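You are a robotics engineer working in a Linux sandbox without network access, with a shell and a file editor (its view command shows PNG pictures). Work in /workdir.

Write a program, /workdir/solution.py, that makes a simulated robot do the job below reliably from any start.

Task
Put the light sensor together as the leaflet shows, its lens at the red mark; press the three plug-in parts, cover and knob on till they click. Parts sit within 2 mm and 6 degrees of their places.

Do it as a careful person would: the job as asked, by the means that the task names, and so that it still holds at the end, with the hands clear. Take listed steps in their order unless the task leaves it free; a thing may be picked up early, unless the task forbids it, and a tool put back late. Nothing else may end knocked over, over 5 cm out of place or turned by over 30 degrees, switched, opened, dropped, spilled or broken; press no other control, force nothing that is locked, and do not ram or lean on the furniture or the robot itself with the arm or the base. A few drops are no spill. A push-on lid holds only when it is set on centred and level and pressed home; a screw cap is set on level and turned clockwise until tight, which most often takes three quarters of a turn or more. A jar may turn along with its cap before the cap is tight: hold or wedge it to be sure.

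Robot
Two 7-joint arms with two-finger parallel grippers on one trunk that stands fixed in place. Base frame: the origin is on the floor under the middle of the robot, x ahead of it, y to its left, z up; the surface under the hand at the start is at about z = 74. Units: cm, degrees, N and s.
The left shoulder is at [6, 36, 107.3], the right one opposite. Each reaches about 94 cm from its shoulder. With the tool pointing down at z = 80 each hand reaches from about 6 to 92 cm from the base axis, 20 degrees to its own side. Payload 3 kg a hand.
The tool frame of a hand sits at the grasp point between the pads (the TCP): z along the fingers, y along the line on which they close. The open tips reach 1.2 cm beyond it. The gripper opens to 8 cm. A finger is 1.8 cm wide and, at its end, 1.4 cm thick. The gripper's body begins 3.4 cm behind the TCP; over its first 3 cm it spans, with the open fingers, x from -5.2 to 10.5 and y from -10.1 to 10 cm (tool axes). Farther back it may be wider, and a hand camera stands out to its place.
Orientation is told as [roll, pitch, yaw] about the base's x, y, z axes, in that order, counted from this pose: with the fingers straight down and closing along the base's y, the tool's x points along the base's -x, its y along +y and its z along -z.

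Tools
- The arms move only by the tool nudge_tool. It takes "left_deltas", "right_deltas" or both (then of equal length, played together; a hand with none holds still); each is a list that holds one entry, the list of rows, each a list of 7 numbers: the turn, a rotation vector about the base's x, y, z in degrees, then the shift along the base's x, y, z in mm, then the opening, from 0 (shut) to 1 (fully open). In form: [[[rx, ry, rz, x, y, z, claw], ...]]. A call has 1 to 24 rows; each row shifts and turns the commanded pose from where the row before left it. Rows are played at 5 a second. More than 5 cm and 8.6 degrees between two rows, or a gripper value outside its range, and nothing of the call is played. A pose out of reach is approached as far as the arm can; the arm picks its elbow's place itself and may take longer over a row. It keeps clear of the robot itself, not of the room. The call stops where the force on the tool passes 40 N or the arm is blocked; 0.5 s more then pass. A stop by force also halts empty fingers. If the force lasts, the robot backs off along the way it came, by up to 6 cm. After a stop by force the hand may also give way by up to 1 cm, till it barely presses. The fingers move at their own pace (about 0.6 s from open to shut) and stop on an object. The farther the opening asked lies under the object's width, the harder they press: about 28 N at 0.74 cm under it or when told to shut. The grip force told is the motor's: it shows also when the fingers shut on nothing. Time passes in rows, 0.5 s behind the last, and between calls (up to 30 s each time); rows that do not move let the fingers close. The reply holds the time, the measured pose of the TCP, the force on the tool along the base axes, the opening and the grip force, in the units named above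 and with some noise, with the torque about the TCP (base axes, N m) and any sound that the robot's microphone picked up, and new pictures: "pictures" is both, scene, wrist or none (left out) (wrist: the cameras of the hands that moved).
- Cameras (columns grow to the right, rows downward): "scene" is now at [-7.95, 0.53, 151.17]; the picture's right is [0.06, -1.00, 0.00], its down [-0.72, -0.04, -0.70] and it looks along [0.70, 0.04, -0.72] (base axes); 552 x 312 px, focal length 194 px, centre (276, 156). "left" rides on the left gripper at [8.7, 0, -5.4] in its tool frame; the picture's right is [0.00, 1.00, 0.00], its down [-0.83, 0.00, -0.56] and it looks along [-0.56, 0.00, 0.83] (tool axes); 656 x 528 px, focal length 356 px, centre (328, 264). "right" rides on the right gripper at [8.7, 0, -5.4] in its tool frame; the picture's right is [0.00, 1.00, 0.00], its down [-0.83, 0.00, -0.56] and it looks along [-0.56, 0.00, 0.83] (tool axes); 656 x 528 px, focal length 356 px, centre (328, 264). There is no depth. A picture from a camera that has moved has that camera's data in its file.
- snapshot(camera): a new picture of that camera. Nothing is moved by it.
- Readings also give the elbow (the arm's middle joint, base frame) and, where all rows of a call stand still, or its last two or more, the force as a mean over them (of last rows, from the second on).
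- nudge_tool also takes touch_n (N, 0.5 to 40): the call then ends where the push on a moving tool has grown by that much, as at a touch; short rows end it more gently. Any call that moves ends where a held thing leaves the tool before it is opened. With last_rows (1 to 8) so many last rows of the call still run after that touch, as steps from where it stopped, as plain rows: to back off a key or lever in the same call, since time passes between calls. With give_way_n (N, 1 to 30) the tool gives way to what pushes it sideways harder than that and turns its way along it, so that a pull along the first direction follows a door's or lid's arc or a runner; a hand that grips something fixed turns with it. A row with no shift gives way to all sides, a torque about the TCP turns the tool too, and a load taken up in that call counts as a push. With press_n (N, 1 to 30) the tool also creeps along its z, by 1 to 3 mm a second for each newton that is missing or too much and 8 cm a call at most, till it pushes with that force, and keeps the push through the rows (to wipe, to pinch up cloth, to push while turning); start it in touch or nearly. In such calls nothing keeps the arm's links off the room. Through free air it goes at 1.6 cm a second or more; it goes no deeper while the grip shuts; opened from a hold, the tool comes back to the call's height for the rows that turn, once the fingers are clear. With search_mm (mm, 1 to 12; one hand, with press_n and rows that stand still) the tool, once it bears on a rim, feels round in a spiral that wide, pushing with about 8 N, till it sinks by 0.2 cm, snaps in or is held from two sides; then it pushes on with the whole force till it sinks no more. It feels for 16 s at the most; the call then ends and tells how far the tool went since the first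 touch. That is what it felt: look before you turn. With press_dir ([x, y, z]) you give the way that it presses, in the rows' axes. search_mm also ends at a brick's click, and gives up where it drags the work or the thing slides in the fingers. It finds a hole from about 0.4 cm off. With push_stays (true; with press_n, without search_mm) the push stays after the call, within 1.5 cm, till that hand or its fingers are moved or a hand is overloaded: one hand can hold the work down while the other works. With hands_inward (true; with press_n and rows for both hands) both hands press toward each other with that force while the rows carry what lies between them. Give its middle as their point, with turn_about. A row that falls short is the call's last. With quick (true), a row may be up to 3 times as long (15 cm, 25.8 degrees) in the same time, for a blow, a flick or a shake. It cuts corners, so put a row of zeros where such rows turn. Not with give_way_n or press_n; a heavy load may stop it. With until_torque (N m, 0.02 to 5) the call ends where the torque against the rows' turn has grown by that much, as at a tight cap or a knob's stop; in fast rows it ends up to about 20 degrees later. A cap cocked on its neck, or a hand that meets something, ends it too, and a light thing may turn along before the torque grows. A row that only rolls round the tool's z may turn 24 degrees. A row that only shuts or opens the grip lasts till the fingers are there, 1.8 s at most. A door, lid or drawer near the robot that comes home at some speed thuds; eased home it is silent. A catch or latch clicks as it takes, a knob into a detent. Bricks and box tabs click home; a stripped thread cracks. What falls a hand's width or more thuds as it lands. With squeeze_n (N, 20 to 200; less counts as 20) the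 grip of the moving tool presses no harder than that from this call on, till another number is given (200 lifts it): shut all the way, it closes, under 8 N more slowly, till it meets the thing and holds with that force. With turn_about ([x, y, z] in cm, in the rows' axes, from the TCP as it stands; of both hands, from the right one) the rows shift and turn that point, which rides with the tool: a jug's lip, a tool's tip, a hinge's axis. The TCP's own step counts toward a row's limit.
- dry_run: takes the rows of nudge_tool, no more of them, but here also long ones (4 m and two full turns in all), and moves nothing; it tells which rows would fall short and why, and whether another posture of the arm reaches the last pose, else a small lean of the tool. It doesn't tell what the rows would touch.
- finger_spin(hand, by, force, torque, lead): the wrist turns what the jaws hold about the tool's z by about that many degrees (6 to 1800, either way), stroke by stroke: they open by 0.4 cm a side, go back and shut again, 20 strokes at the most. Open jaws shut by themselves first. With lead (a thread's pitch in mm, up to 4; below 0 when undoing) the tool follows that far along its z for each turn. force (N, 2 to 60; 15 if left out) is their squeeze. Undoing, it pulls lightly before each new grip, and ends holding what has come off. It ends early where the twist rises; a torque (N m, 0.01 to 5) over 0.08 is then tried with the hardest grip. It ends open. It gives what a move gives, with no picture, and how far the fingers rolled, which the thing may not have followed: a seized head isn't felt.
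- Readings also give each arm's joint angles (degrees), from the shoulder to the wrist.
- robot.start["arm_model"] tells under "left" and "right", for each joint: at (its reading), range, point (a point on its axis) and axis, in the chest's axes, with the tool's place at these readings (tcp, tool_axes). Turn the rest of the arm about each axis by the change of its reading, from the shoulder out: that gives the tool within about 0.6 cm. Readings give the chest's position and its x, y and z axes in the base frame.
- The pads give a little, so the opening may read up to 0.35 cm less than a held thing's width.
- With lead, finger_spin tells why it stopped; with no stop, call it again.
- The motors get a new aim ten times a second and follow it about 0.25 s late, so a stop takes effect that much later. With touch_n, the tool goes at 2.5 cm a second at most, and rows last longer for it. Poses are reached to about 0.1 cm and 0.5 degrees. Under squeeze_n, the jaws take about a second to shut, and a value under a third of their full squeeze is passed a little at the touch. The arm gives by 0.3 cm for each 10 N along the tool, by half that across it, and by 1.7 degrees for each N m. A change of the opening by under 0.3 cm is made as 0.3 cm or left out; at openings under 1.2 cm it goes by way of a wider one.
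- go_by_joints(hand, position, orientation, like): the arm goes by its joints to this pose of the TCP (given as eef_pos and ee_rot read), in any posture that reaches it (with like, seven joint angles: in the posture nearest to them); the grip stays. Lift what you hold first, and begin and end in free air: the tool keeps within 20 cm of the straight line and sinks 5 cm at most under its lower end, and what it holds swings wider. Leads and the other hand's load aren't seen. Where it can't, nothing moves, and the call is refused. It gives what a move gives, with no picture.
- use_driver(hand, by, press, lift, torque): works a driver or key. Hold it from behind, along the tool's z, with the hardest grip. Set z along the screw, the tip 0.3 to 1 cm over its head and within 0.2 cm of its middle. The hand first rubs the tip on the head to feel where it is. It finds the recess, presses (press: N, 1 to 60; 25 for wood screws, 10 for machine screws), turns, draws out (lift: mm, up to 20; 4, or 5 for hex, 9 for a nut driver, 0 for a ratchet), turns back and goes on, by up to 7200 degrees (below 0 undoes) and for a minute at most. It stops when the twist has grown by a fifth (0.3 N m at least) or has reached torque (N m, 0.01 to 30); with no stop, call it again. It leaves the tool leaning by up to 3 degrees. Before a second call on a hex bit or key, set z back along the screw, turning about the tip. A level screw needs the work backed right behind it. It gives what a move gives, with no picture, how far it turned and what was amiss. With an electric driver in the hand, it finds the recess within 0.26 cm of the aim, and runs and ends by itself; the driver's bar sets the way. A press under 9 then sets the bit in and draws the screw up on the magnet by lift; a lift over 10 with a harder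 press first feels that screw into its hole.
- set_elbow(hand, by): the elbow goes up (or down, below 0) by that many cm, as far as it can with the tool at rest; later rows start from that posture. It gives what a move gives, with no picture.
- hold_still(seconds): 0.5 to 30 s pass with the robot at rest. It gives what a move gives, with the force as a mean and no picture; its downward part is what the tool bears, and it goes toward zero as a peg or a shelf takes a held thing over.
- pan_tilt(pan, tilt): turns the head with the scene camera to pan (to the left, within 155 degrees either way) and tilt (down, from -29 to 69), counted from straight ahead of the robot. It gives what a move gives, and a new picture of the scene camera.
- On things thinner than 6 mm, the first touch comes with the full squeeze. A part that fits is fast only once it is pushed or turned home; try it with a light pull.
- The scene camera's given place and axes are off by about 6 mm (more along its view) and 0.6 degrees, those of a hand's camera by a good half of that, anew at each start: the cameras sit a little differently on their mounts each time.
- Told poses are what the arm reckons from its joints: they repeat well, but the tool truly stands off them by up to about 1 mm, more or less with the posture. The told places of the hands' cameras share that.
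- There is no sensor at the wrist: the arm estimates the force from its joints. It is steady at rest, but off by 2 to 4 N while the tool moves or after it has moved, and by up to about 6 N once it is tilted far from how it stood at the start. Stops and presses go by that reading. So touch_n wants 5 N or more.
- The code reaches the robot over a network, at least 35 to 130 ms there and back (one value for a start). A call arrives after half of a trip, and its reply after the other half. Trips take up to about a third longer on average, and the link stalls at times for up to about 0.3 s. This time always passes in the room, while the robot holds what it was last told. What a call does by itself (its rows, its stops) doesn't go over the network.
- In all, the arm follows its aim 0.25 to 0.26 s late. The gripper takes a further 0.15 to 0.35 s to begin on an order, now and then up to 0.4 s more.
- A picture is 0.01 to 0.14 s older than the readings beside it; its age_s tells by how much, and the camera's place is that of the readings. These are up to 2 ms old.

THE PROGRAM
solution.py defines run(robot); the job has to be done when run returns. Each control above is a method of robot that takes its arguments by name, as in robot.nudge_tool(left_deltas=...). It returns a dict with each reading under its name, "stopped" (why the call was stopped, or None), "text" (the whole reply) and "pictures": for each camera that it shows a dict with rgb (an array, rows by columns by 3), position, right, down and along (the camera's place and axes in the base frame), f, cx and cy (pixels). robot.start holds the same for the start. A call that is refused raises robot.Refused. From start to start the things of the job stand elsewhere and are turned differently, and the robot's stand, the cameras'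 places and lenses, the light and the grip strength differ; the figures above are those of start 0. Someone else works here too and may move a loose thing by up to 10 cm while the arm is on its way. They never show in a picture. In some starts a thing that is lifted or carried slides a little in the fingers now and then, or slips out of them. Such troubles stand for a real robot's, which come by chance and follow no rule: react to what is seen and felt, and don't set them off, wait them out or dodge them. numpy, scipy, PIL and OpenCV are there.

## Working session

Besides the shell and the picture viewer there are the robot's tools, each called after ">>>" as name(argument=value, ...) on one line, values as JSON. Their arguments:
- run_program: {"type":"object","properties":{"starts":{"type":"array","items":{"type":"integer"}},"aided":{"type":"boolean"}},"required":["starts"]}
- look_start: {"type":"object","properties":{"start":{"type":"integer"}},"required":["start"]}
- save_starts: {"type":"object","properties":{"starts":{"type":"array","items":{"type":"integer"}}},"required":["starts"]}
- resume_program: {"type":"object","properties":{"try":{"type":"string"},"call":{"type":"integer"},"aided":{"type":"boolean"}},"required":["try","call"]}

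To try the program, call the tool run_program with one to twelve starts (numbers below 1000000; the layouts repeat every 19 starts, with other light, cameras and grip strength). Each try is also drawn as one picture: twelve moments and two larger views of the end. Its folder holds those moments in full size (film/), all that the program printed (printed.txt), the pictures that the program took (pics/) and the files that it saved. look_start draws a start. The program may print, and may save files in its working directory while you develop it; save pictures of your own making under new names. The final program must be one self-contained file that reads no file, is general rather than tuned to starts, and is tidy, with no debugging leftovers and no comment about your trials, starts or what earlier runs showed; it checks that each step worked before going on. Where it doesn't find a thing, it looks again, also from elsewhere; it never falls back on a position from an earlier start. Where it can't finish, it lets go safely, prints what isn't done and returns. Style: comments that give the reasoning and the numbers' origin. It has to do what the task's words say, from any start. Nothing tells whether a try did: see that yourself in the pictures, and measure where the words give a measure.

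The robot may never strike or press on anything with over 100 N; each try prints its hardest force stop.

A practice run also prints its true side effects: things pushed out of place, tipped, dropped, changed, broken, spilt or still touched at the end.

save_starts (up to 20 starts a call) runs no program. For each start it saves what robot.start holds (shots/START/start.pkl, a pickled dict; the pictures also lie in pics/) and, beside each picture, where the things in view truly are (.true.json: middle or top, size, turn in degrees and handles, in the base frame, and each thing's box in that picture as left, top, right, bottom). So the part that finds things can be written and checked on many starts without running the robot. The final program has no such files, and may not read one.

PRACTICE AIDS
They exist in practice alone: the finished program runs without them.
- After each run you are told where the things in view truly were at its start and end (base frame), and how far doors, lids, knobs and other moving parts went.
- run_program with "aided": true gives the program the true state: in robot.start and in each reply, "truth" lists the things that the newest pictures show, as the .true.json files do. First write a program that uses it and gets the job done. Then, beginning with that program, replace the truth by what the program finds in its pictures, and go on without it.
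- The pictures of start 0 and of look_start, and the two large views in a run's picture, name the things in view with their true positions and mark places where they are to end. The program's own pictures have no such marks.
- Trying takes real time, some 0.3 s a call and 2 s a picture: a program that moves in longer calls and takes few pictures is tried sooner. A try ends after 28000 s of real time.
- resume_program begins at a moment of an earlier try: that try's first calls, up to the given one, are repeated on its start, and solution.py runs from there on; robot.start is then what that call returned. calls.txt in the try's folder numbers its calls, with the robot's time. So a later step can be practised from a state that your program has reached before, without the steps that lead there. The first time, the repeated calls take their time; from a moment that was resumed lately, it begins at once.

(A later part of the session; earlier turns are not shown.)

View /workdir/dev/o.png

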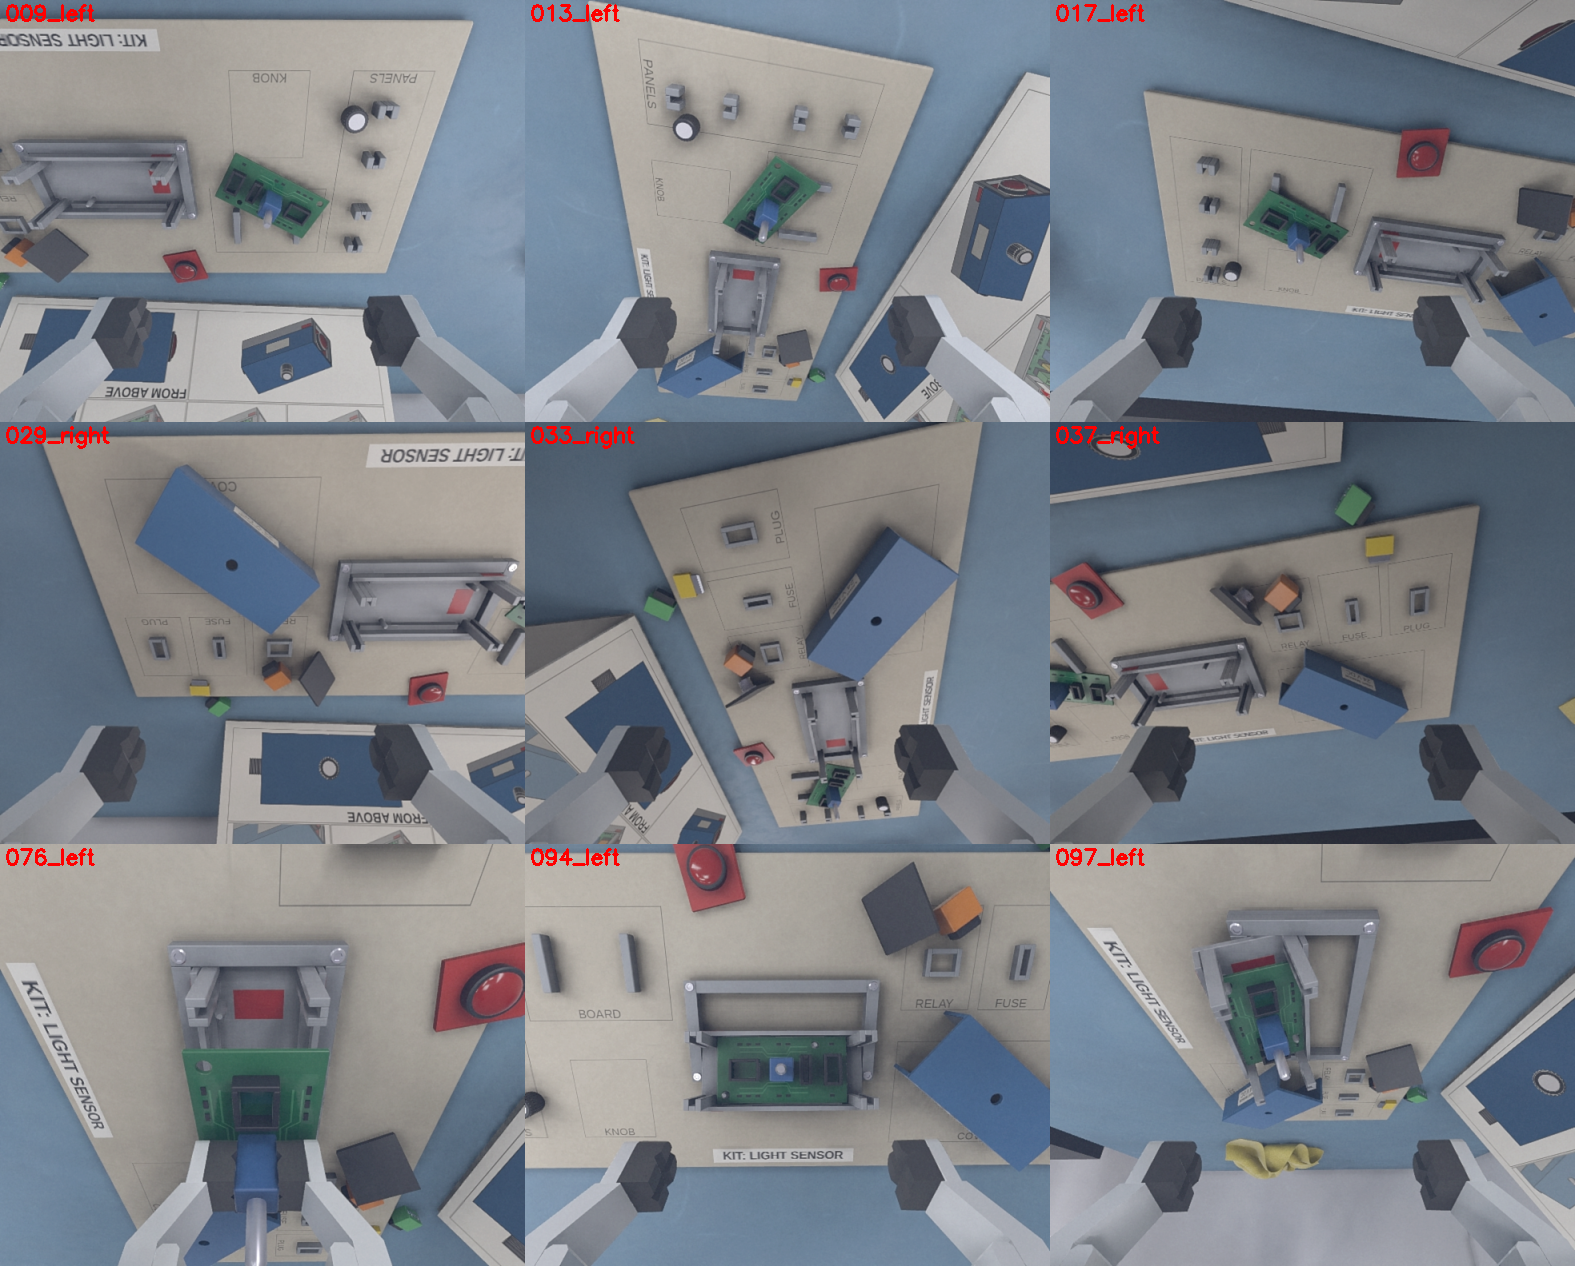

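```bash
cd /workdir && ls runs/028_start131/pics | grep png | sort -n | head -40 | tr '\n' ' '; cat dev/tail.py; grep -n "def \|^class " solution.py | sed -n 1,260p
```

```text
000_left.png 000_right.png 000_scene.png 006_left.png 009_left.png 013_left.png 017_left.png 026_right.png 029_right.png 033_right.png 037_right.png 046_left.png 050_left.png 054_left.png 058_left.png 072_left.png 076_left.png 078_left.png 094_left.png 097_left.png 101_left.png 105_left.png 119_left.png 122_left.png 131_left.png 143_left.png 163_left.png 177_left.png 180_left.png 188_left.png 205_left.png 225_left.png 238_left.png 246_left.png 250_left.png 253_left.png 261_right.png 273_right.png 276_right.png 285_right.png 

# ---- development logging
import pickle, time, traceback
np.set_printoptions(precision=2, suppress=True, linewidth=200)
LOG = open('log.txt', 'w'); DBG = dict(rig=None, n=0, pics=0, kit=None, t0=time.process_time()); SHOTS = []
def say(*a):
    print(f"{DBG['n']:3d}", *a, file=LOG, flush=True)
def tw(T): return np.r_[T[:3, 3], Rotation.from_matrix(T[:3, :3]).as_rotvec(degrees=True)]
def wrap(cls, name, before=None, after=None):
    f = getattr(cls, name)
    def g(self, *a, **k):
        if before: before(self, *a, **k)
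        r = f(self, *a, **k)
        if after: after(self, r, *a, **k)
        return r
    setattr(cls, name, g)
def _call(self, r, control, **k):
    DBG['n'] += 1; DBG['rig'] = self; n = self.now; DBG['F'] = max(DBG.get('F', 0), n['left_force'][2], n['right_force'][2])
    snd = [l for l in n['text'].split('\n') if 'heard' in l or 'short' in l]
    if snd or (r and 'as much as was asked' not in r): say('  CALL', control, (r or '')[:150], str(snd)[:200])
wrap(Rig, 'call', after=_call)
wrap(Rig, 'probe', before=lambda s, h, sh, f, step=0: DBG.update(p0=s.tool(h)), after=lambda s, r, h, sh, f, step=0: say(f'  probe {h} {np.linalg.norm(sh):.2f} F{f} left {r:.2f} drift', np.cross((s.tool(h) - DBG['p0'])[:3, 3], unit(sh)), 'stop' if s.now['stopped'] else '', s.now[h + '_force']))
wrap(Rig, 'push', before=lambda s, h, w: DBG.update(p0=s.tool(h)), after=lambda s, r, h, w: say(f'  push {h} way {w:.2f} {r} moved', (s.tool(h) - DBG['p0'])[:3, 3], 'maxF', DBG.pop('F', 0), s.now[h + '_force']))
def _reach(s, r, h, p):
    DBG['n'] += 1
    if not r: say('  NOREACH', h, tw(p[-1]), s.joints(h))
wrap(Rig, 'in_reach', after=_reach)
wrap(Rig, 'grip', after=lambda s, r, h, o: say(f'  grip {h} {o:.2f} -> {s.opening(h)} {s.now[h + "_grip_force"]}N') if o == 0 else None)
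def _see(self, v, reading, hand):
    DBG['pics'] += 1; v.number = DBG['n']
    SHOTS.append(dict(n=DBG['n'], hand=hand, jpg=cv2.imencode('.jpg', reading['pictures'][hand]['rgb'][..., ::-1], [1, 95])[1], pic={k: x for k, x in reading['pictures'][hand].items() if k != 'rgb'},
                      reading={k: x for k, x in reading.items() if k not in ('pictures', 'text')}, mount=v.mount, slack=v.slack, white=v.white, places=dict(self.places), seated=list(self.seated),
                      held=self.held and (self.held.name, self.held.hand, self.held.grasp.copy()), tray=self.tray, base=self.base, leaflet=self.leaflet))
wrap(Kit, 'see', after=_see)
def _settle(self, r, *a, **k): DBG['fit'] = r
wrap(Search, 'settle', after=_settle)
def _alikes(self, r, *a): DBG['alikes'] = ' '.join(f'{f.colour:.2f}/{f.outline:.2f}/{f.merit() / (abs(r[0].merit()) + 1e-6):.2f}' for f in r[:2])
wrap(Search, 'look_alikes', after=_alikes)
def fs(): f = DBG['fit']; return f'fit {f.gain:.1f}/{f.colour:.2f}/{f.outline:.2f}'
TN = {'cover':'sensor cover','board':'circuit board','plug':'terminal plug','fuse':'blade fuse','knob':'trimmer knob'}
def true(name):
    for t in DBG['rig'].now.get('truth') or []:
        if t['name'] == TN.get(name, name): return t
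def where(kit, name):
    if name not in kit.places: return None
    t = true(name); m = kit.middle(name)
    return f"{m} t{tilts(kit.places[name] @ pose(axes=DOWN)):.0f}" + (f" (err {m - t['centre']} t{t.get('tilt', 0):.0f})" if t and 'centre' in t else '')
wrap(Kit, 'find', after=lambda s, r, name, views: say('find', name, where(s, name), DBG.pop('alikes', '')))
wrap(Kit, 'refit', after=lambda s, r, name, views: say('refit', name, r, where(s, name), DBG.pop('alikes', ''), np.array(s.miss(name)) if s.miss(name)[0] < 1 else ''))
def _hold(self, r, name, grasp, view):
    say('  hold', name, tw(inverse(squared(grasp)) @ r['tool']), f"c{grip_cost(name, np.array([r]))[0][0]:.2f}", view.openings[view.source], *([f"err {apply(view.tool @ inverse(r['tool']), SHAPES[name].middle) - t['centre']}"] if (t := true(name)) and 'centre' in t else []))
    if SHOTS: SHOTS[-1]['held'] = (name, view.source, r.copy())
wrap(Kit, 'measure_hold', after=_hold)
wrap(Kit, 'calibrate', after=lambda s, r, v: (say('cal', tw(s.tray), tw(inverse(s.tray) @ s.base), tw(s.leaflet)), DBG.update(kit=s)))
def gd(name, g): return f"{'xyz'[np.abs(g['clamp'][:3, 1]).argmax()]}{g['width']:.1f} c{grip_cost(name, np.array([g]))[0][0]:.2f} g{g['gap']:.2f} s{g['short']:.2f}"
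wrap(Planner, 'route', after=lambda s, r, name, *a, **k: say('route', name, r and (f"{r.cost:.2f} {r.hand} {gd(name, r.grasp)} > {gd(name, r.final)} t{tilts(r.final['tool']):.0f}" + ('' if r.meeting is None else ' H'))))
for _m in ('pick', 'hand_over', 'insert', 'put_down', 'press_home', 'survey', 'install', 'hunt', 'lay_out'):
    wrap(Assembler, _m, before=lambda s, *a, _m=_m, **k: say(_m.upper(), *[x for x in a if isinstance(x, str)]))
wrap(Rig, 'repose', after=lambda s, r, h, t, j: say('  repose', h, j, s.joints(h) - j) if np.abs(s.joints(h) - j).max() > 25 else None)
wrap(Search, 'by_edges', after=lambda s, r, *a: DBG.update(fit=r, alikes=f'edges {r.colour:.2f}/{r.outline:.2f}'))
wrap(Search, 'right_way_up', after=lambda s, r, p: DBG.update(alikes=DBG.get('alikes', '') + ' FLIP' * int(angle_between(r, p) > 90)))
wrap(Kit, 'has_gone', after=lambda s, r, name, v: say('gone', name, fs()) if r else None)
wrap(Assembler, 'slide_onto', before=lambda s, h, n, p, g: say('  onto', h, n, fs(), gd(n, g), 'vague' * int(g['vague'])))
_print = print
def print(*a, **k):
    if 'file' in k: return _print(*a, **k)
    if 'in its place' in a[0]: return
    say('!!', *a); DBG['troubles'] = DBG.get('troubles', 0) + 1
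    if 'Not done' in a[0]: _print(*a)
    if DBG['troubles'] > CUT or DBG['n'] > 2000: raise KeyboardInterrupt
CUT = 16
_run = run
def run(robot):
    try:
        globals().get('_resume', _run)(robot)
    except KeyboardInterrupt:
        _print('CUT OFF')
    except Exception:
        say(traceback.format_exc()); raise
    finally:
        _print(DBG['n'], 'calls', DBG.get('troubles', 0), 'troubles', DBG['kit'] and len(DBG['kit'].seated), 'seated')
        say('END pics', DBG['pics'], 'cpu', round(time.process_time() - DBG['t0']))
        pickle.dump(SHOTS, open('shots.pkl', 'wb'))
29:def pose(place=(0, 0, 0), axes=None):
37:def turn(axis, degrees):
41:def unit(vector):
45:def inverse(matrix):
49:def apply(matrix, points):
53:def shifted(matrix, shift):
58:def turned_about(matrix, point, axes):
62:def from_twist(twist):
67:def to_twist(matrix):
71:def adjoint(matrix):
77:def angle_between(a, b):
82:def tool_axes(along, closing):
89:def spread_directions(count):
96:class Solid:
99:    def __init__(self, corners, stuff, rounding=0.0):
116:def box(x, y, z, stuff, rounding=0.0):
122:def stack(levels, stuff):
127:def rod(axis, foot, levels, stuff, sides=20, twist=0):
134:def frame(x, y, half_x, half_y, wall, z, stuff):
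141:class Shape:
144:    def __init__(self, solids, spacing=0.15):
155:    def _sample_edges(self, spacing):
178:    def distance(self, points):
183:    def hides(self, points, eye, shrink=0.012):
198:    def surface(self, spacing):
230:def tray_solids():
241:def base_solids():
252:def board_solids():
261:def plug_in_solids(name, half_x, half_y, top, stuff, foot_stuff):
268:def panel_plate(stuff):
272:def cover_solids():
330:def finger_solids():
332:    def piece(levels, stuff):
348:def finger_poses(opening):
352:def told_tool(reading, hand):
400:def colour_evidence():
414:def colour_cells(image, white):
428:class View:
431:    def __init__(self, reading, source, mount=np.eye(4)):
444:    def camera(self):
449:    def tool(self):
453:    def pixels(self, local):
456:    def project(self, points):
459:    def inside(self, pixels, border=0):
462:    def read(self, layer, pixels):
466:    def draw(self, bodies):
480:    def _draw_face(self, rim, slope, nearness, stuff, index):
499:    def scenery(self, bodies):
512:    def blinds(self, bodies):
515:    def balance(self, bodies, white):
521:    def finger_edges(self):
529:    def edges(self, shape, place, blinds):
547:    def support(self, points, ways, blinds):
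557:    def pull(self, points, ways, outline, reach):
592:def firmness(cm, degrees, axes=np.eye(3)):
602:def rough_mount(views):
615:def adjust(shapes, places, firm, views, blinds, reaches, mounts=False, slack=False):
666:def warmth_plan(views, height, xs, ys):
681:def find_rim(views, height, xs, ys, yaws, beyond):
699:def find_tray(views):
704:def find_leaflet(views, tray):
730:class Fit(NamedTuple):
737:    def colour(self):
740:    def merit(self):
743:    def sure(self):
746:    def likely(self):
751:def ground(tray, points):
758:def looks(name):
772:class Search:
778:    def __init__(self, name, views, bodies, tray, expected):
784:    def score(self, middles, axes):
807:    def distinct(self, axes, gains, count, degrees):
816:    def climb(self, middles, axes, spread, keep, rounds=9, level=False):
837:    def spots(self, relief, count):
862:    def focus(self, spot, count=5):
864:        def rank(sight):
872:    def settle(self, place, firm=firmness(0.5, 20), reaches=(3, 2, 1.5, 1, 1, 0.7, 0.7)):
879:    def by_edges(self, starts, reach):
886:    def right_way_up(self, panel):
889:        def borne_out(place):
899:    def around(self, spot):
914:    def polish(self, place, spread):
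918:    def look_alikes(self, place):
927:def laid_flat(name, place, tray):
947:class Arm:
950:    def __init__(self, start, hand):
965:    def forward(self, joints):
980:    def solve(self, tools, joints, rounds=36, ease=0.25, spare=SPARE):
1000:    def trace(self, joints, tools):
1010:    def swing(self, start, goal):
1015:    def _strain(self, joints, power):
1018:    def room(self, joints):
1021:    def postures(self, tools, now=None):
1031:    def balls(self, joints):
1049:class Relief:
1052:    def __init__(self, bodies, table, middle, half, cell):
1061:    def _draw_face(self, rim, normal):
1072:    def under(self, points, margin=0.0):
1081:    def lift(self, points, margin):
1086:def skin(shape, spacing):
1091:def carried(poses, points):
1106:def finger_points(widths, gaps, points=SWEEP_SKIN):
1113:def finger_distance(points, widths, gaps):
1129:def flats(middle, half, closings):
1135:def rounds(middle, axis, radius, half_length, step):
1141:def plug_in_clamps(name):
1169:def backed(tools, distances):
1176:def grip_cost(name, grasps):
1186:def grasps_on(name, clamps):
1210:def all_grasps(name):
1214:def pinches(name, place):
1228:def either_way_round(grasps):
1235:def cheapest(grasps, count):
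1257:def other_hand(hand):
1261:def side_of(hand):
1265:def tilts(tools):
1269:class Route(NamedTuple):
1277:class Room:
1280:    def __init__(self, kit, bodies, spot=None):
1285:    def palm_lift(self, tools):
1288:    def finger_lift(self, tools, widths, gap, margin):
1291:    def hand_lift(self, tools, opening, load=None):
1297:class Planner:
1298:    def __init__(self, kit, arms):
1302:    def clearance(self, hand, joints):
1309:    def postures(self, hand, tools, now=None):
1316:    def with_arm(self, hand, grasps, tools):
1329:    def picks(self, name, place, grasps, bodies):
1358:    def finals(self, name, grasps, room, leeway):
1382:    def seat_tools(self, name, finals):
1386:    def route(self, name, holds, bodies):
1416:    def handovers(self, hand, gives, takes, room, bound):
1439:    def meeting(self, hand, give, take, room):
1466:def fingers_apart(gives, takes, points):
1478:class Trouble(Exception):
1482:class OutOfReach(Trouble):
1493:def difference(start, goal):
1498:def between(start, goal):
1505:class Rig:
1506:    def __init__(self, robot):
1510:    def tool(self, hand):
1513:    def joints(self, hand):
1516:    def opening(self, hand):
1519:    def call(self, control, **arguments):
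1528:    def deltas(self, hand, rows):
1531:    def play(self, hand, rows, **options):
1536:    def in_reach(self, hand, poses):
1542:    def follow(self, hand, poses, step=ROW_SHIFT, **options):
1551:    def move(self, hand, poses, step=ROW_SHIFT, **options):
1561:    def raise_elbow(self, hand):
1565:    def repose(self, hand, tool, joints):
1570:    def settle(self, hand, goal):
1578:    def probe(self, hand, shift, force, step=0.1):
1584:    def push(self, hand, way):
1595:    def grip(self, hand, opening):
1600:    def picture(self, hand):
1612:class Held(NamedTuple):
1618:class Kit:
1619:    def __init__(self, tray):
1631:    def table(self):
1634:    def seat(self, name):
1641:    def bodies(self, *without):
1645:    def obstacles(self, *without):
1648:    def calibrate(self, views):
1682:    def see(self, reading, hand):
1695:    def has_shifted(self, views):
1707:    def search(self, name, views, expected=False):
1710:    def find(self, name, views):
1726:    def refit(self, name, views):
1740:    def in_seat(self, name, views):
1752:    def has_gone(self, name, views):
1757:    def middle(self, name):
1760:    def rested(self, name, search, place):
1766:    def miss(self, name):
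1773:    def measure_hold(self, name, grasp, view):
1800:def squared(grasp):
1815:class Hands:
1818:    def __init__(self, rig, kit):
1822:    def tool(self, hand):
1825:    def told(self, hand, tool):
1828:    def look(self, hand):
1831:    def line(self, hand, tool, step=ROW_SHIFT, **options):
1834:    def exactly(self, hand, tool, step=1.0):
1839:    def load(self, hand):
1847:    def lifts(self, tools, opening=FULL_OPENING, load=None):
1851:    def path(self, hand, start, goal, yaw):
1870:    def ends_in(self, hand, joints, path):
1878:    def take_path(self, hand, path):
1884:    def get_away(self, hand, shifts):
1899:    def travel(self, hand, goal):
1913:    def rest_pose(self, hand):
1920:    def rests(self, hand):
1923:    def ways_to_rest(self, hand, tool, joints):
1930:    def park(self, hand, posture=None):
1944:    def take_turn(self, hand):
1947:    def survey(self):
1967:    def viewpoints(self, hand, shape, place, count):
1998:    def close_ups(self, shape, place, count):
2029:class Assembler(Hands):
2030:    def __init__(self, rig, kit):
2037:    def loose(self):
2040:    def look_around(self):
2051:    def hunt(self, name):
2061:    def examine(self, name):
2075:    def check_hold(self):
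2086:    def grips(self, hand, grasp):
2091:    def lay_below_hand(self):
2101:    def pick(self, name, hand, grasp):
2125:    def slide_onto(self, hand, name, place, grasp):
2136:    def close_on(self, hand, name, place, grasp):
2145:    def let_go(self, hand, grasp):
2150:    def hand_over(self, route):
2187:    def withdraw(self, hand):
2194:    def free_spot(self, name, near):
2205:    def put_down(self):
2225:    def aim(self, final, height):
2232:    def height(self):
2236:    def insert(self, final):
2264:    def press_home(self, name):
2286:    def holds(self, name, grasps=None):
2290:    def lay_out(self, name, holds):
2300:    def neighbours(self, name):
2310:    def fetch(self, name):
2328:    def carry_on(self):
2341:    def attend(self, name):
2358:    def install(self, name):
2386:    def stand_clear(self):
2395:def first_sight(rig):
2406:def run(robot):
```

```bash
cd /workdir && sed -n 1476,1812p solution.py
```

```text
# --------------------------------------------------------------------------

class Trouble(Exception):
    """A step didn't work out; the work is taken up again from a fresh look."""


class OutOfReach(Trouble):
    """The arm has no way to a pose; it hasn't touched anything."""


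FULL_OPENING, SHUT = 8.0, 0.05  # cm; empty fingers read less than SHUT
ROW_SHIFT, ROW_TURN, MOST_ROWS = 3.0, 7.0, 24  # well under the 5 cm and 8.6 degrees that a row may have
MOST_PUSH, PUSH_STEP = 32, 0.2  # N and cm; push fits need up to 30 N, and a call stops at 40
TOUCH = 6  # N; the force reading is off by up to 4 N while the tool moves
GIVE = 0.045  # cm for each N, the arm and the pads together


def difference(start, goal):
    """The turn (degrees) and the shift (cm) from one pose to another, in the base's axes."""
    return Rotation.from_matrix(goal[:3, :3] @ start[:3, :3].T).as_rotvec(degrees=True), goal[:3, 3] - start[:3, 3]


def between(start, goal):
    """Poses along the straight line to a goal, a row apart."""
    spin, shift = difference(start, goal)
    count = int(max(np.linalg.norm(shift) / ROW_SHIFT, np.linalg.norm(spin) / ROW_TURN)) + 1
    return [pose(start[:3, 3] + t * shift, turn(spin, t) @ start[:3, :3]) for t in np.arange(1, count + 1) / count]


class Rig:
    def __init__(self, robot):
        self.robot, self.now, self.clicks = robot, robot.start, 0
        self.asked = dict.fromkeys(HANDS, FULL_OPENING)

    def tool(self, hand):
        return told_tool(self.now, hand)

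    def joints(self, hand):
        return np.array(self.now[hand + "_joint angles"])

    def opening(self, hand):
        return self.now[hand + "_grip_width"]

    def call(self, control, **arguments):
        """Gives why the call was stopped, or None."""
        try:
            self.now = getattr(self.robot, control)(**arguments)
        except self.robot.Refused as refusal:
            raise Trouble(f"{control} was refused: {refusal}") from None
        self.clicks += any(sound in str(self.now.get("heard")) for sound in ("snap", "click"))
        return self.now["stopped"]

    def deltas(self, hand, rows):
        return {hand + "_deltas": [[[*map(float, row), float(self.asked[hand] / FULL_OPENING)] for row in rows]]}

    def play(self, hand, rows, **options):
        for first in range(0, len(rows), MOST_ROWS):
            if stopped := self.call("nudge_tool", **self.deltas(hand, rows[first:first + MOST_ROWS]), **options):
                return stopped

    def in_reach(self, hand, poses):
        """Whether the arm, with its elbow where it happens to be, can follow the poses."""
        poses = poses[::-(len(poses) // MOST_ROWS + 1)][::-1]
        rows = [np.r_[spin, 10 * shift] for spin, shift in map(difference, [self.tool(hand), *poses], poses)]
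        return "fall short" not in self.robot.dry_run(**self.deltas(hand, rows))["text"]

    def follow(self, hand, poses, step=ROW_SHIFT, **options):
        """Straight lines through the poses, in rows of at most `step` cm."""
        rows = []
        for start, goal in zip([self.tool(hand), *poses], poses):
            spin, shift = difference(start, goal)
            count = int(max(np.linalg.norm(shift) / step, np.linalg.norm(spin) / ROW_TURN)) + 1
            rows += [np.r_[spin, 10 * shift] / count] * count
        return self.play(hand, rows, **options)

    def move(self, hand, poses, step=ROW_SHIFT, **options):
        """As `follow`, where nothing should be in the way."""
        if stopped := self.follow(hand, poses, step, **options):
            if "blocked" in stopped:
                self.raise_elbow(hand)
            raise Trouble(stopped)
        spin, shift = difference(self.tool(hand), poses[-1])
        if np.linalg.norm(shift) > 0.6 or np.linalg.norm(spin) > 4:
            raise Trouble(f"the {hand} hand fell short of its aim")

    def raise_elbow(self, hand):
        """The higher the elbow swings, the less it sticks out toward a wall."""
        self.call("set_elbow", hand=hand, by=6)

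    def repose(self, hand, tool, joints):
        angles = Rotation.from_matrix(tool[:3, :3] @ DOWN).as_euler("xyz", degrees=True)
        self.call("go_by_joints", hand=hand, position=tool[:3, 3].tolist(), orientation=angles.tolist(),
                  like=joints.tolist())

    def settle(self, hand, goal):
        """The joints stick, so a move ends up to 0.1 cm off; a few corrections bring that to 0.03."""
        for _ in range(6):
            spin, shift = difference(self.tool(hand), goal)
            if np.linalg.norm(shift) < 0.03 and np.linalg.norm(spin) < 0.6:
                return
            self.play(hand, [0.7 * np.r_[spin * (np.linalg.norm(spin) > 0.4), 10 * shift]])

    def probe(self, hand, shift, force, step=0.1):
        """Moves on till the push has grown by `force`, which the stop then lets off; gives the cm left to go."""
        goal = shifted(self.tool(hand), shift)
        self.follow(hand, [goal], step, touch_n=force)
        return (goal - self.tool(hand))[:3, 3] @ unit(shift)

    def push(self, hand, way):
        """Pushes down, a few N at a time, till something clicks, and lets off; `way` cm should be free before that."""
        start, clicks, bias, aim = self.tool(hand), self.clicks, self.now[hand + "_force"][2], 0
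        farthest = way + 1.1 * MOST_PUSH * GIVE
        while self.clicks == clicks and self.now[hand + "_force"][2] - bias < MOST_PUSH and aim < farthest:
            aim += PUSH_STEP
            if self.play(hand, [(0, 0, 0, 0, 0, -10 * PUSH_STEP), np.zeros(6)]):
                return self.clicks > clicks  # a stop lets off by itself
        self.play(hand, [(0, 0, 0, 0, 0, 10 * (aim - (start - self.tool(hand))[2, 3]) / 3)] * 3)
        return self.clicks > clicks

    def grip(self, hand, opening):
        """The fingers begin up to 0.75 s late and take 0.6 s: four still rows and the 0.5 s behind them cover that."""
        self.asked[hand] = min(opening, FULL_OPENING)
        self.play(hand, np.zeros((4, 6)))

    def picture(self, hand):
        self.play(hand, np.zeros((2, 6)), pictures="wrist")
        return self.now


# --------------------------------------------------------------------------
# What is known of the kit, and how pictures keep that up to date
# --------------------------------------------------------------------------

SLIDE_COST = 1.5  # cm of edge that have to speak for a part having slid 1 cm or turned 10 degrees in the fingers


class Held(NamedTuple):
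    name: str
    hand: str
    grasp: np.void  # as measured: its "tool" is where the hand truly has the part


class Kit:
    def __init__(self, tray):
        self.tray = self.base = tray
        # Till it has been seen, the leaflet is taken to stand as near as it could.
        self.leaflet = shifted(tray, (TRAY_HALF[0] + 2, 0, -TRAY_THICKNESS))
        self.places, self.seated, self.held, self.ruled_out = {}, [], None, []
        self.offered = set()  # the parts that were last brought to their seats, in or not
        self.calibrated = False
        self.mounts = {hand: np.eye(4) for hand in HANDS}
        self.errors = {hand: np.eye(4) for hand in HANDS}  # from the told tool to the true one, as last seen
        self.whites = dict.fromkeys(HANDS)

    @property
    def table(self):
        return self.tray[2, 3] - TRAY_THICKNESS

    def seat(self, name):
        """Where a part belongs. The board has some play on its pins, so what goes onto it follows the board."""
        if "board" in self.seated and name in (*SOCKETS, "knob"):
            off = to_twist(inverse(self.seat("board")) @ self.places["board"]) * (1, 1, 0, 0, 0, 1)
            return self.base @ from_twist(off) @ pose(SEATS[name])
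        return self.base @ pose(SEATS[name])

    def bodies(self, *without):
        fixed = [(SHAPES["tray"], self.tray), (SHAPES["base"], self.base), (LEAFLET, self.leaflet)]
        return fixed + [(SHAPES[name], place) for name, place in self.places.items() if name not in without]

    def obstacles(self, *without):
        return self.bodies(*without) + [(BYSTANDERS, self.tray)]

    def calibrate(self, views):
        """Fits the kit board, the base and how both cameras sit, all at once; then finds the leaflet."""
        level, shapes = firmness(1, (0.1, 0.1, 2)), [SHAPES["tray"], SHAPES["base"]]
        mounts = {hand: rough_mount([view for view in views if view.source == hand])
                  for hand in {view.source for view in views}}
        for view in views:
            view.mount = mounts[view.source]
        blinds = [view.blinds([]) for view in views]
        (rough,), _ = adjust([Shape([SLAB], 0.5)], [find_tray(views)[1]], [level], views, blinds,
                             (8, 8, 6, 4, 3, 2), mounts=True)
        blinds = [view.blinds([(shape, rough) for shape in shapes]) for view in views]
        ways = [rough, rough @ pose(axes=turn(Z, 180))]
        tray = max(ways, key=lambda way: adjust(shapes[:1], [way], [level], views, blinds, (2, 1))[1][0])
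        for view in views:
            view.balance([(shapes[0], tray)], None)
            self.whites[view.source] = view.white
        if self.calibrated:  # parts may hide the red mark by now
            base = min(ways, key=lambda way: angle_between(way, self.base))
        else:
            mark = np.array([(x, y, 0.25) for x in (-0.6, 0, 0.6) for y in (3.3, 3.7, 4.1)])
            red = EVIDENCE[STUFFS.index("red")]
            base = max(ways, key=lambda way: sum(red[view.read(view.cells, view.project(apply(way, mark)))].sum()
                                                 for view in views))
        built = {name: inverse(self.base) @ self.places[name] for name in self.seated}
        bodies = [*zip(shapes, (tray, base)), *((SHAPES[name], base @ place) for name, place in built.items())]
        blinds = [view.blinds(bodies) for view in views]
        (tray, base), found = adjust(shapes, [tray, base], [level, firmness(0.2, (0.1, 0.1, 1))], views, blinds,
                                     (2, 1.5, 1, 1, 0.7, 0.7, 0.7), mounts=True, slack=True)
        if found[0] < 0.5 or (found[1] < 0.5 and not built):
            raise Trouble("the kit board and the base aren't clearly seen")
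        self.tray, self.base, self.leaflet, self.calibrated = tray, base, find_leaflet(views, tray), True
        self.places.update({name: base @ place for name, place in built.items()})
        self.mounts.update({view.source: view.mount for view in views})

    def see(self, reading, hand):
        """The hand's picture, its camera placed by the kit board and the base in it."""
        view = View(reading, hand, self.mounts[hand])
        bodies = self.bodies()
        if self.held:
            bodies.append((SHAPES[self.held.name], view.tools[self.held.hand] @ inverse(self.held.grasp["tool"])))
        anchors = bodies[:2] + [(SHAPES[name], self.places[name]) for name in self.seated]
        adjust(*zip(*anchors), [None] * len(anchors), [view], [view.blinds(bodies)],
               (4, 3, 2, 1.5, 1, 0.7, 0.7), slack=True)
        view.balance(bodies, self.whites[hand])
        self.whites[hand], self.errors[hand] = view.white, view.tool @ inverse(view.tools[hand])
        return view

    def has_shifted(self, views):
        """Whether the outlines of the kit board and the base lie on hardly more edges than by chance."""
        support = count = 0
        for view in views:
            blinds = view.blinds(self.bodies())
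            for shape, place in self.bodies()[:2]:
                points, ways, outline = view.edges(shape, place, blinds)
                if outline.any():
                    support += view.support(points[outline][None], ways[outline], blinds)[0]
                    count += outline.sum()
        return count > 300 and support < 0.2 * count

    def search(self, name, views, expected=False):
        return Search(name, views, self.bodies(name), self.tray, expected)

    def find(self, name, views):
        """Looks for a part anywhere in the views, but for spots that a closer look has ruled out."""
        self.places.pop(name, None)
        if self.in_seat(name, views):
            return True
        search, fits = self.search(name, views), []
        for spot in search.spots(Room(self, self.bodies()).coarse, 5):
            if all(np.linalg.norm(spot - empty) > 2 for part, empty in self.ruled_out if part == name):
                fits.append(search.around(spot)[0])
                if fits[-1].sure():
                    break
        best = max(filter(Fit.likely, fits), key=Fit.merit, default=None)
        if best:
            self.places[name] = best.place
        return name in self.places

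    def refit(self, name, views):
        """Fits a part about where it was last seen; tells whether it is still there."""
        if self.in_seat(name, views):
            return True
        search, place = self.search(name, views), self.places[name]
        fit = max(search.settle(place), search.look_alikes(search.polish(place, 0.2).place)[0], key=Fit.merit)
        if not fit.sure():
            fit = max(fit, search.around(apply(place, search.pivot))[0], key=Fit.merit)
        there = fit.likely() or (fit.colour > 0.5 and fit.outline > 0.33)  # in dim light a rim may vanish in shade
        if there:
            place = search.right_way_up(fit.place) if name in PANELS else fit.place
            self.places[name] = self.rested(name, search, place)
        return there

    def in_seat(self, name, views):
        """Whether a part that was brought to its seat shows in it, at whatever height."""
        if name not in self.offered:
            return False
        search = self.search(name, views, expected=True)
        fit = search.by_edges([self.seat(name) @ pose(high * Z) @ way for high in np.arange(0, ENTRY[name], 0.3)
                               for way in [np.eye(4)] + [UPSIDE_DOWN] * (name in PANELS)], 2)
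        there = fit.outline > CLEAR_OUTLINE and fit.colour > -0.1
        if there:
            self.places[name] = search.right_way_up(fit.place) if name in PANELS else fit.place
        return there

    def has_gone(self, name, views):
        """For a part that the views weren't aimed at: only good sight of the bare spot counts."""
        fit = self.search(name, views).settle(self.places[name], firmness(0.1, 3), (2, 1))
        return fit.seen > SHAPES[name].radius ** 2 and fit.colour < 0 and fit.outline < CLEAR_OUTLINE

    def middle(self, name):
        return apply(self.places[name], SHAPES[name].middle)

    def rested(self, name, search, place):
        flat = laid_flat(name, place, self.tray)
        if flat is None:
            return place
        return search.settle(flat, firmness((0.2, 0.2, 0.01), (0.1, 0.1, 5), flat[:3, :3].T), (1, 0.7, 0.7)).place

    def miss(self, name):
        """How far a part is from its seat: cm aside, cm too high, and degrees."""
        seat, place, middle = self.seat(name), self.places[name], SHAPES[name].middle
        off = apply(inverse(seat) @ place, middle) - middle
        angle = min(angle_between(seat @ pose(axes=twin), place) for twin in TWINS[name])
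        return np.linalg.norm(off[:2]), off[2], tilts(place @ pose(axes=DOWN)) if name == "knob" else angle

    def measure_hold(self, name, grasp, view):
        """The grasp as a picture of the holding hand shows it.

        The pads centre and square the part, so it can only have sunk, been drawn in, and turned between them.
        In its own shade little may show, so it takes clear edges to believe in that."""
        shape, tool, blinds = SHAPES[name], view.tool, view.blinds(self.bodies())
        place = tool @ inverse(squared(grasp))
        shifts = np.vstack([np.arange(0, 1.2, 0.04)[:, None] * (tool[:3, 1] * tool[2, 1] - Z),
                            np.arange(0.04, 0.9, 0.04)[:, None] * -tool[:3, 2]])
        pivot, best = apply(place, grip_cost(name, np.array([grasp]))[1][0]), (-np.inf, place)
        for angle in range(-21, 22, 3):
            turned = turned_about(place, pivot, turn(tool[:3, 1], angle))
            points, ways, _ = view.edges(shape, turned, np.full_like(blinds, np.inf))
            if len(points):
                worth = (view.support(points + (shifts @ view.camera[:3, :3])[:, None], ways, blinds) * shape.spacing
                         - SLIDE_COST * np.sqrt(np.linalg.norm(shifts, axis=1) + abs(angle) / 10))
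                best = max(best, (worth.max(), shifted(turned, shifts[worth.argmax()])), key=lambda option: option[0])
        firm = firmness((0.05, 0.02, 0.05), (1, 2.5, 1), grasp["tool"][:3, :3])
        (place,), _ = adjust([shape], [best[1]], [firm], [view], [blinds], (1.5, 1, 0.7, 0.7))
        spin, shift = difference(squared(grasp), inverse(place) @ tool)
        grasp = grasp.copy()
        grasp["tool"] = inverse(place) @ tool
        # After a long slide one picture no longer tells a sinking from a turning.
        grasp["vague"] = np.linalg.norm(shift) > 0.6 or np.linalg.norm(spin) > 10
        return grasp


def squared(grasp):
    """The grasp's tool pose with the faces flat on the pads and midway between them."""
    local = inverse(grasp["clamp"]) @ grasp["tool"]
    closing = Y * np.sign(local[1, 1])
    return grasp["clamp"] @ pose(local[:3, 3] * (1, 0, 1), tool_axes(local[:3, 2] * (1, 0, 1), closing))


# --------------------------------------------------------------------------
# Moving about and looking
# --------------------------------------------------------------------------

CLEARANCE = 1.2  # cm kept between a travelling hand, or its load, and all below it
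LOOK_DISTANCE = 7.0  # a hand's camera looks straight at what lies this far beyond the TCP
```

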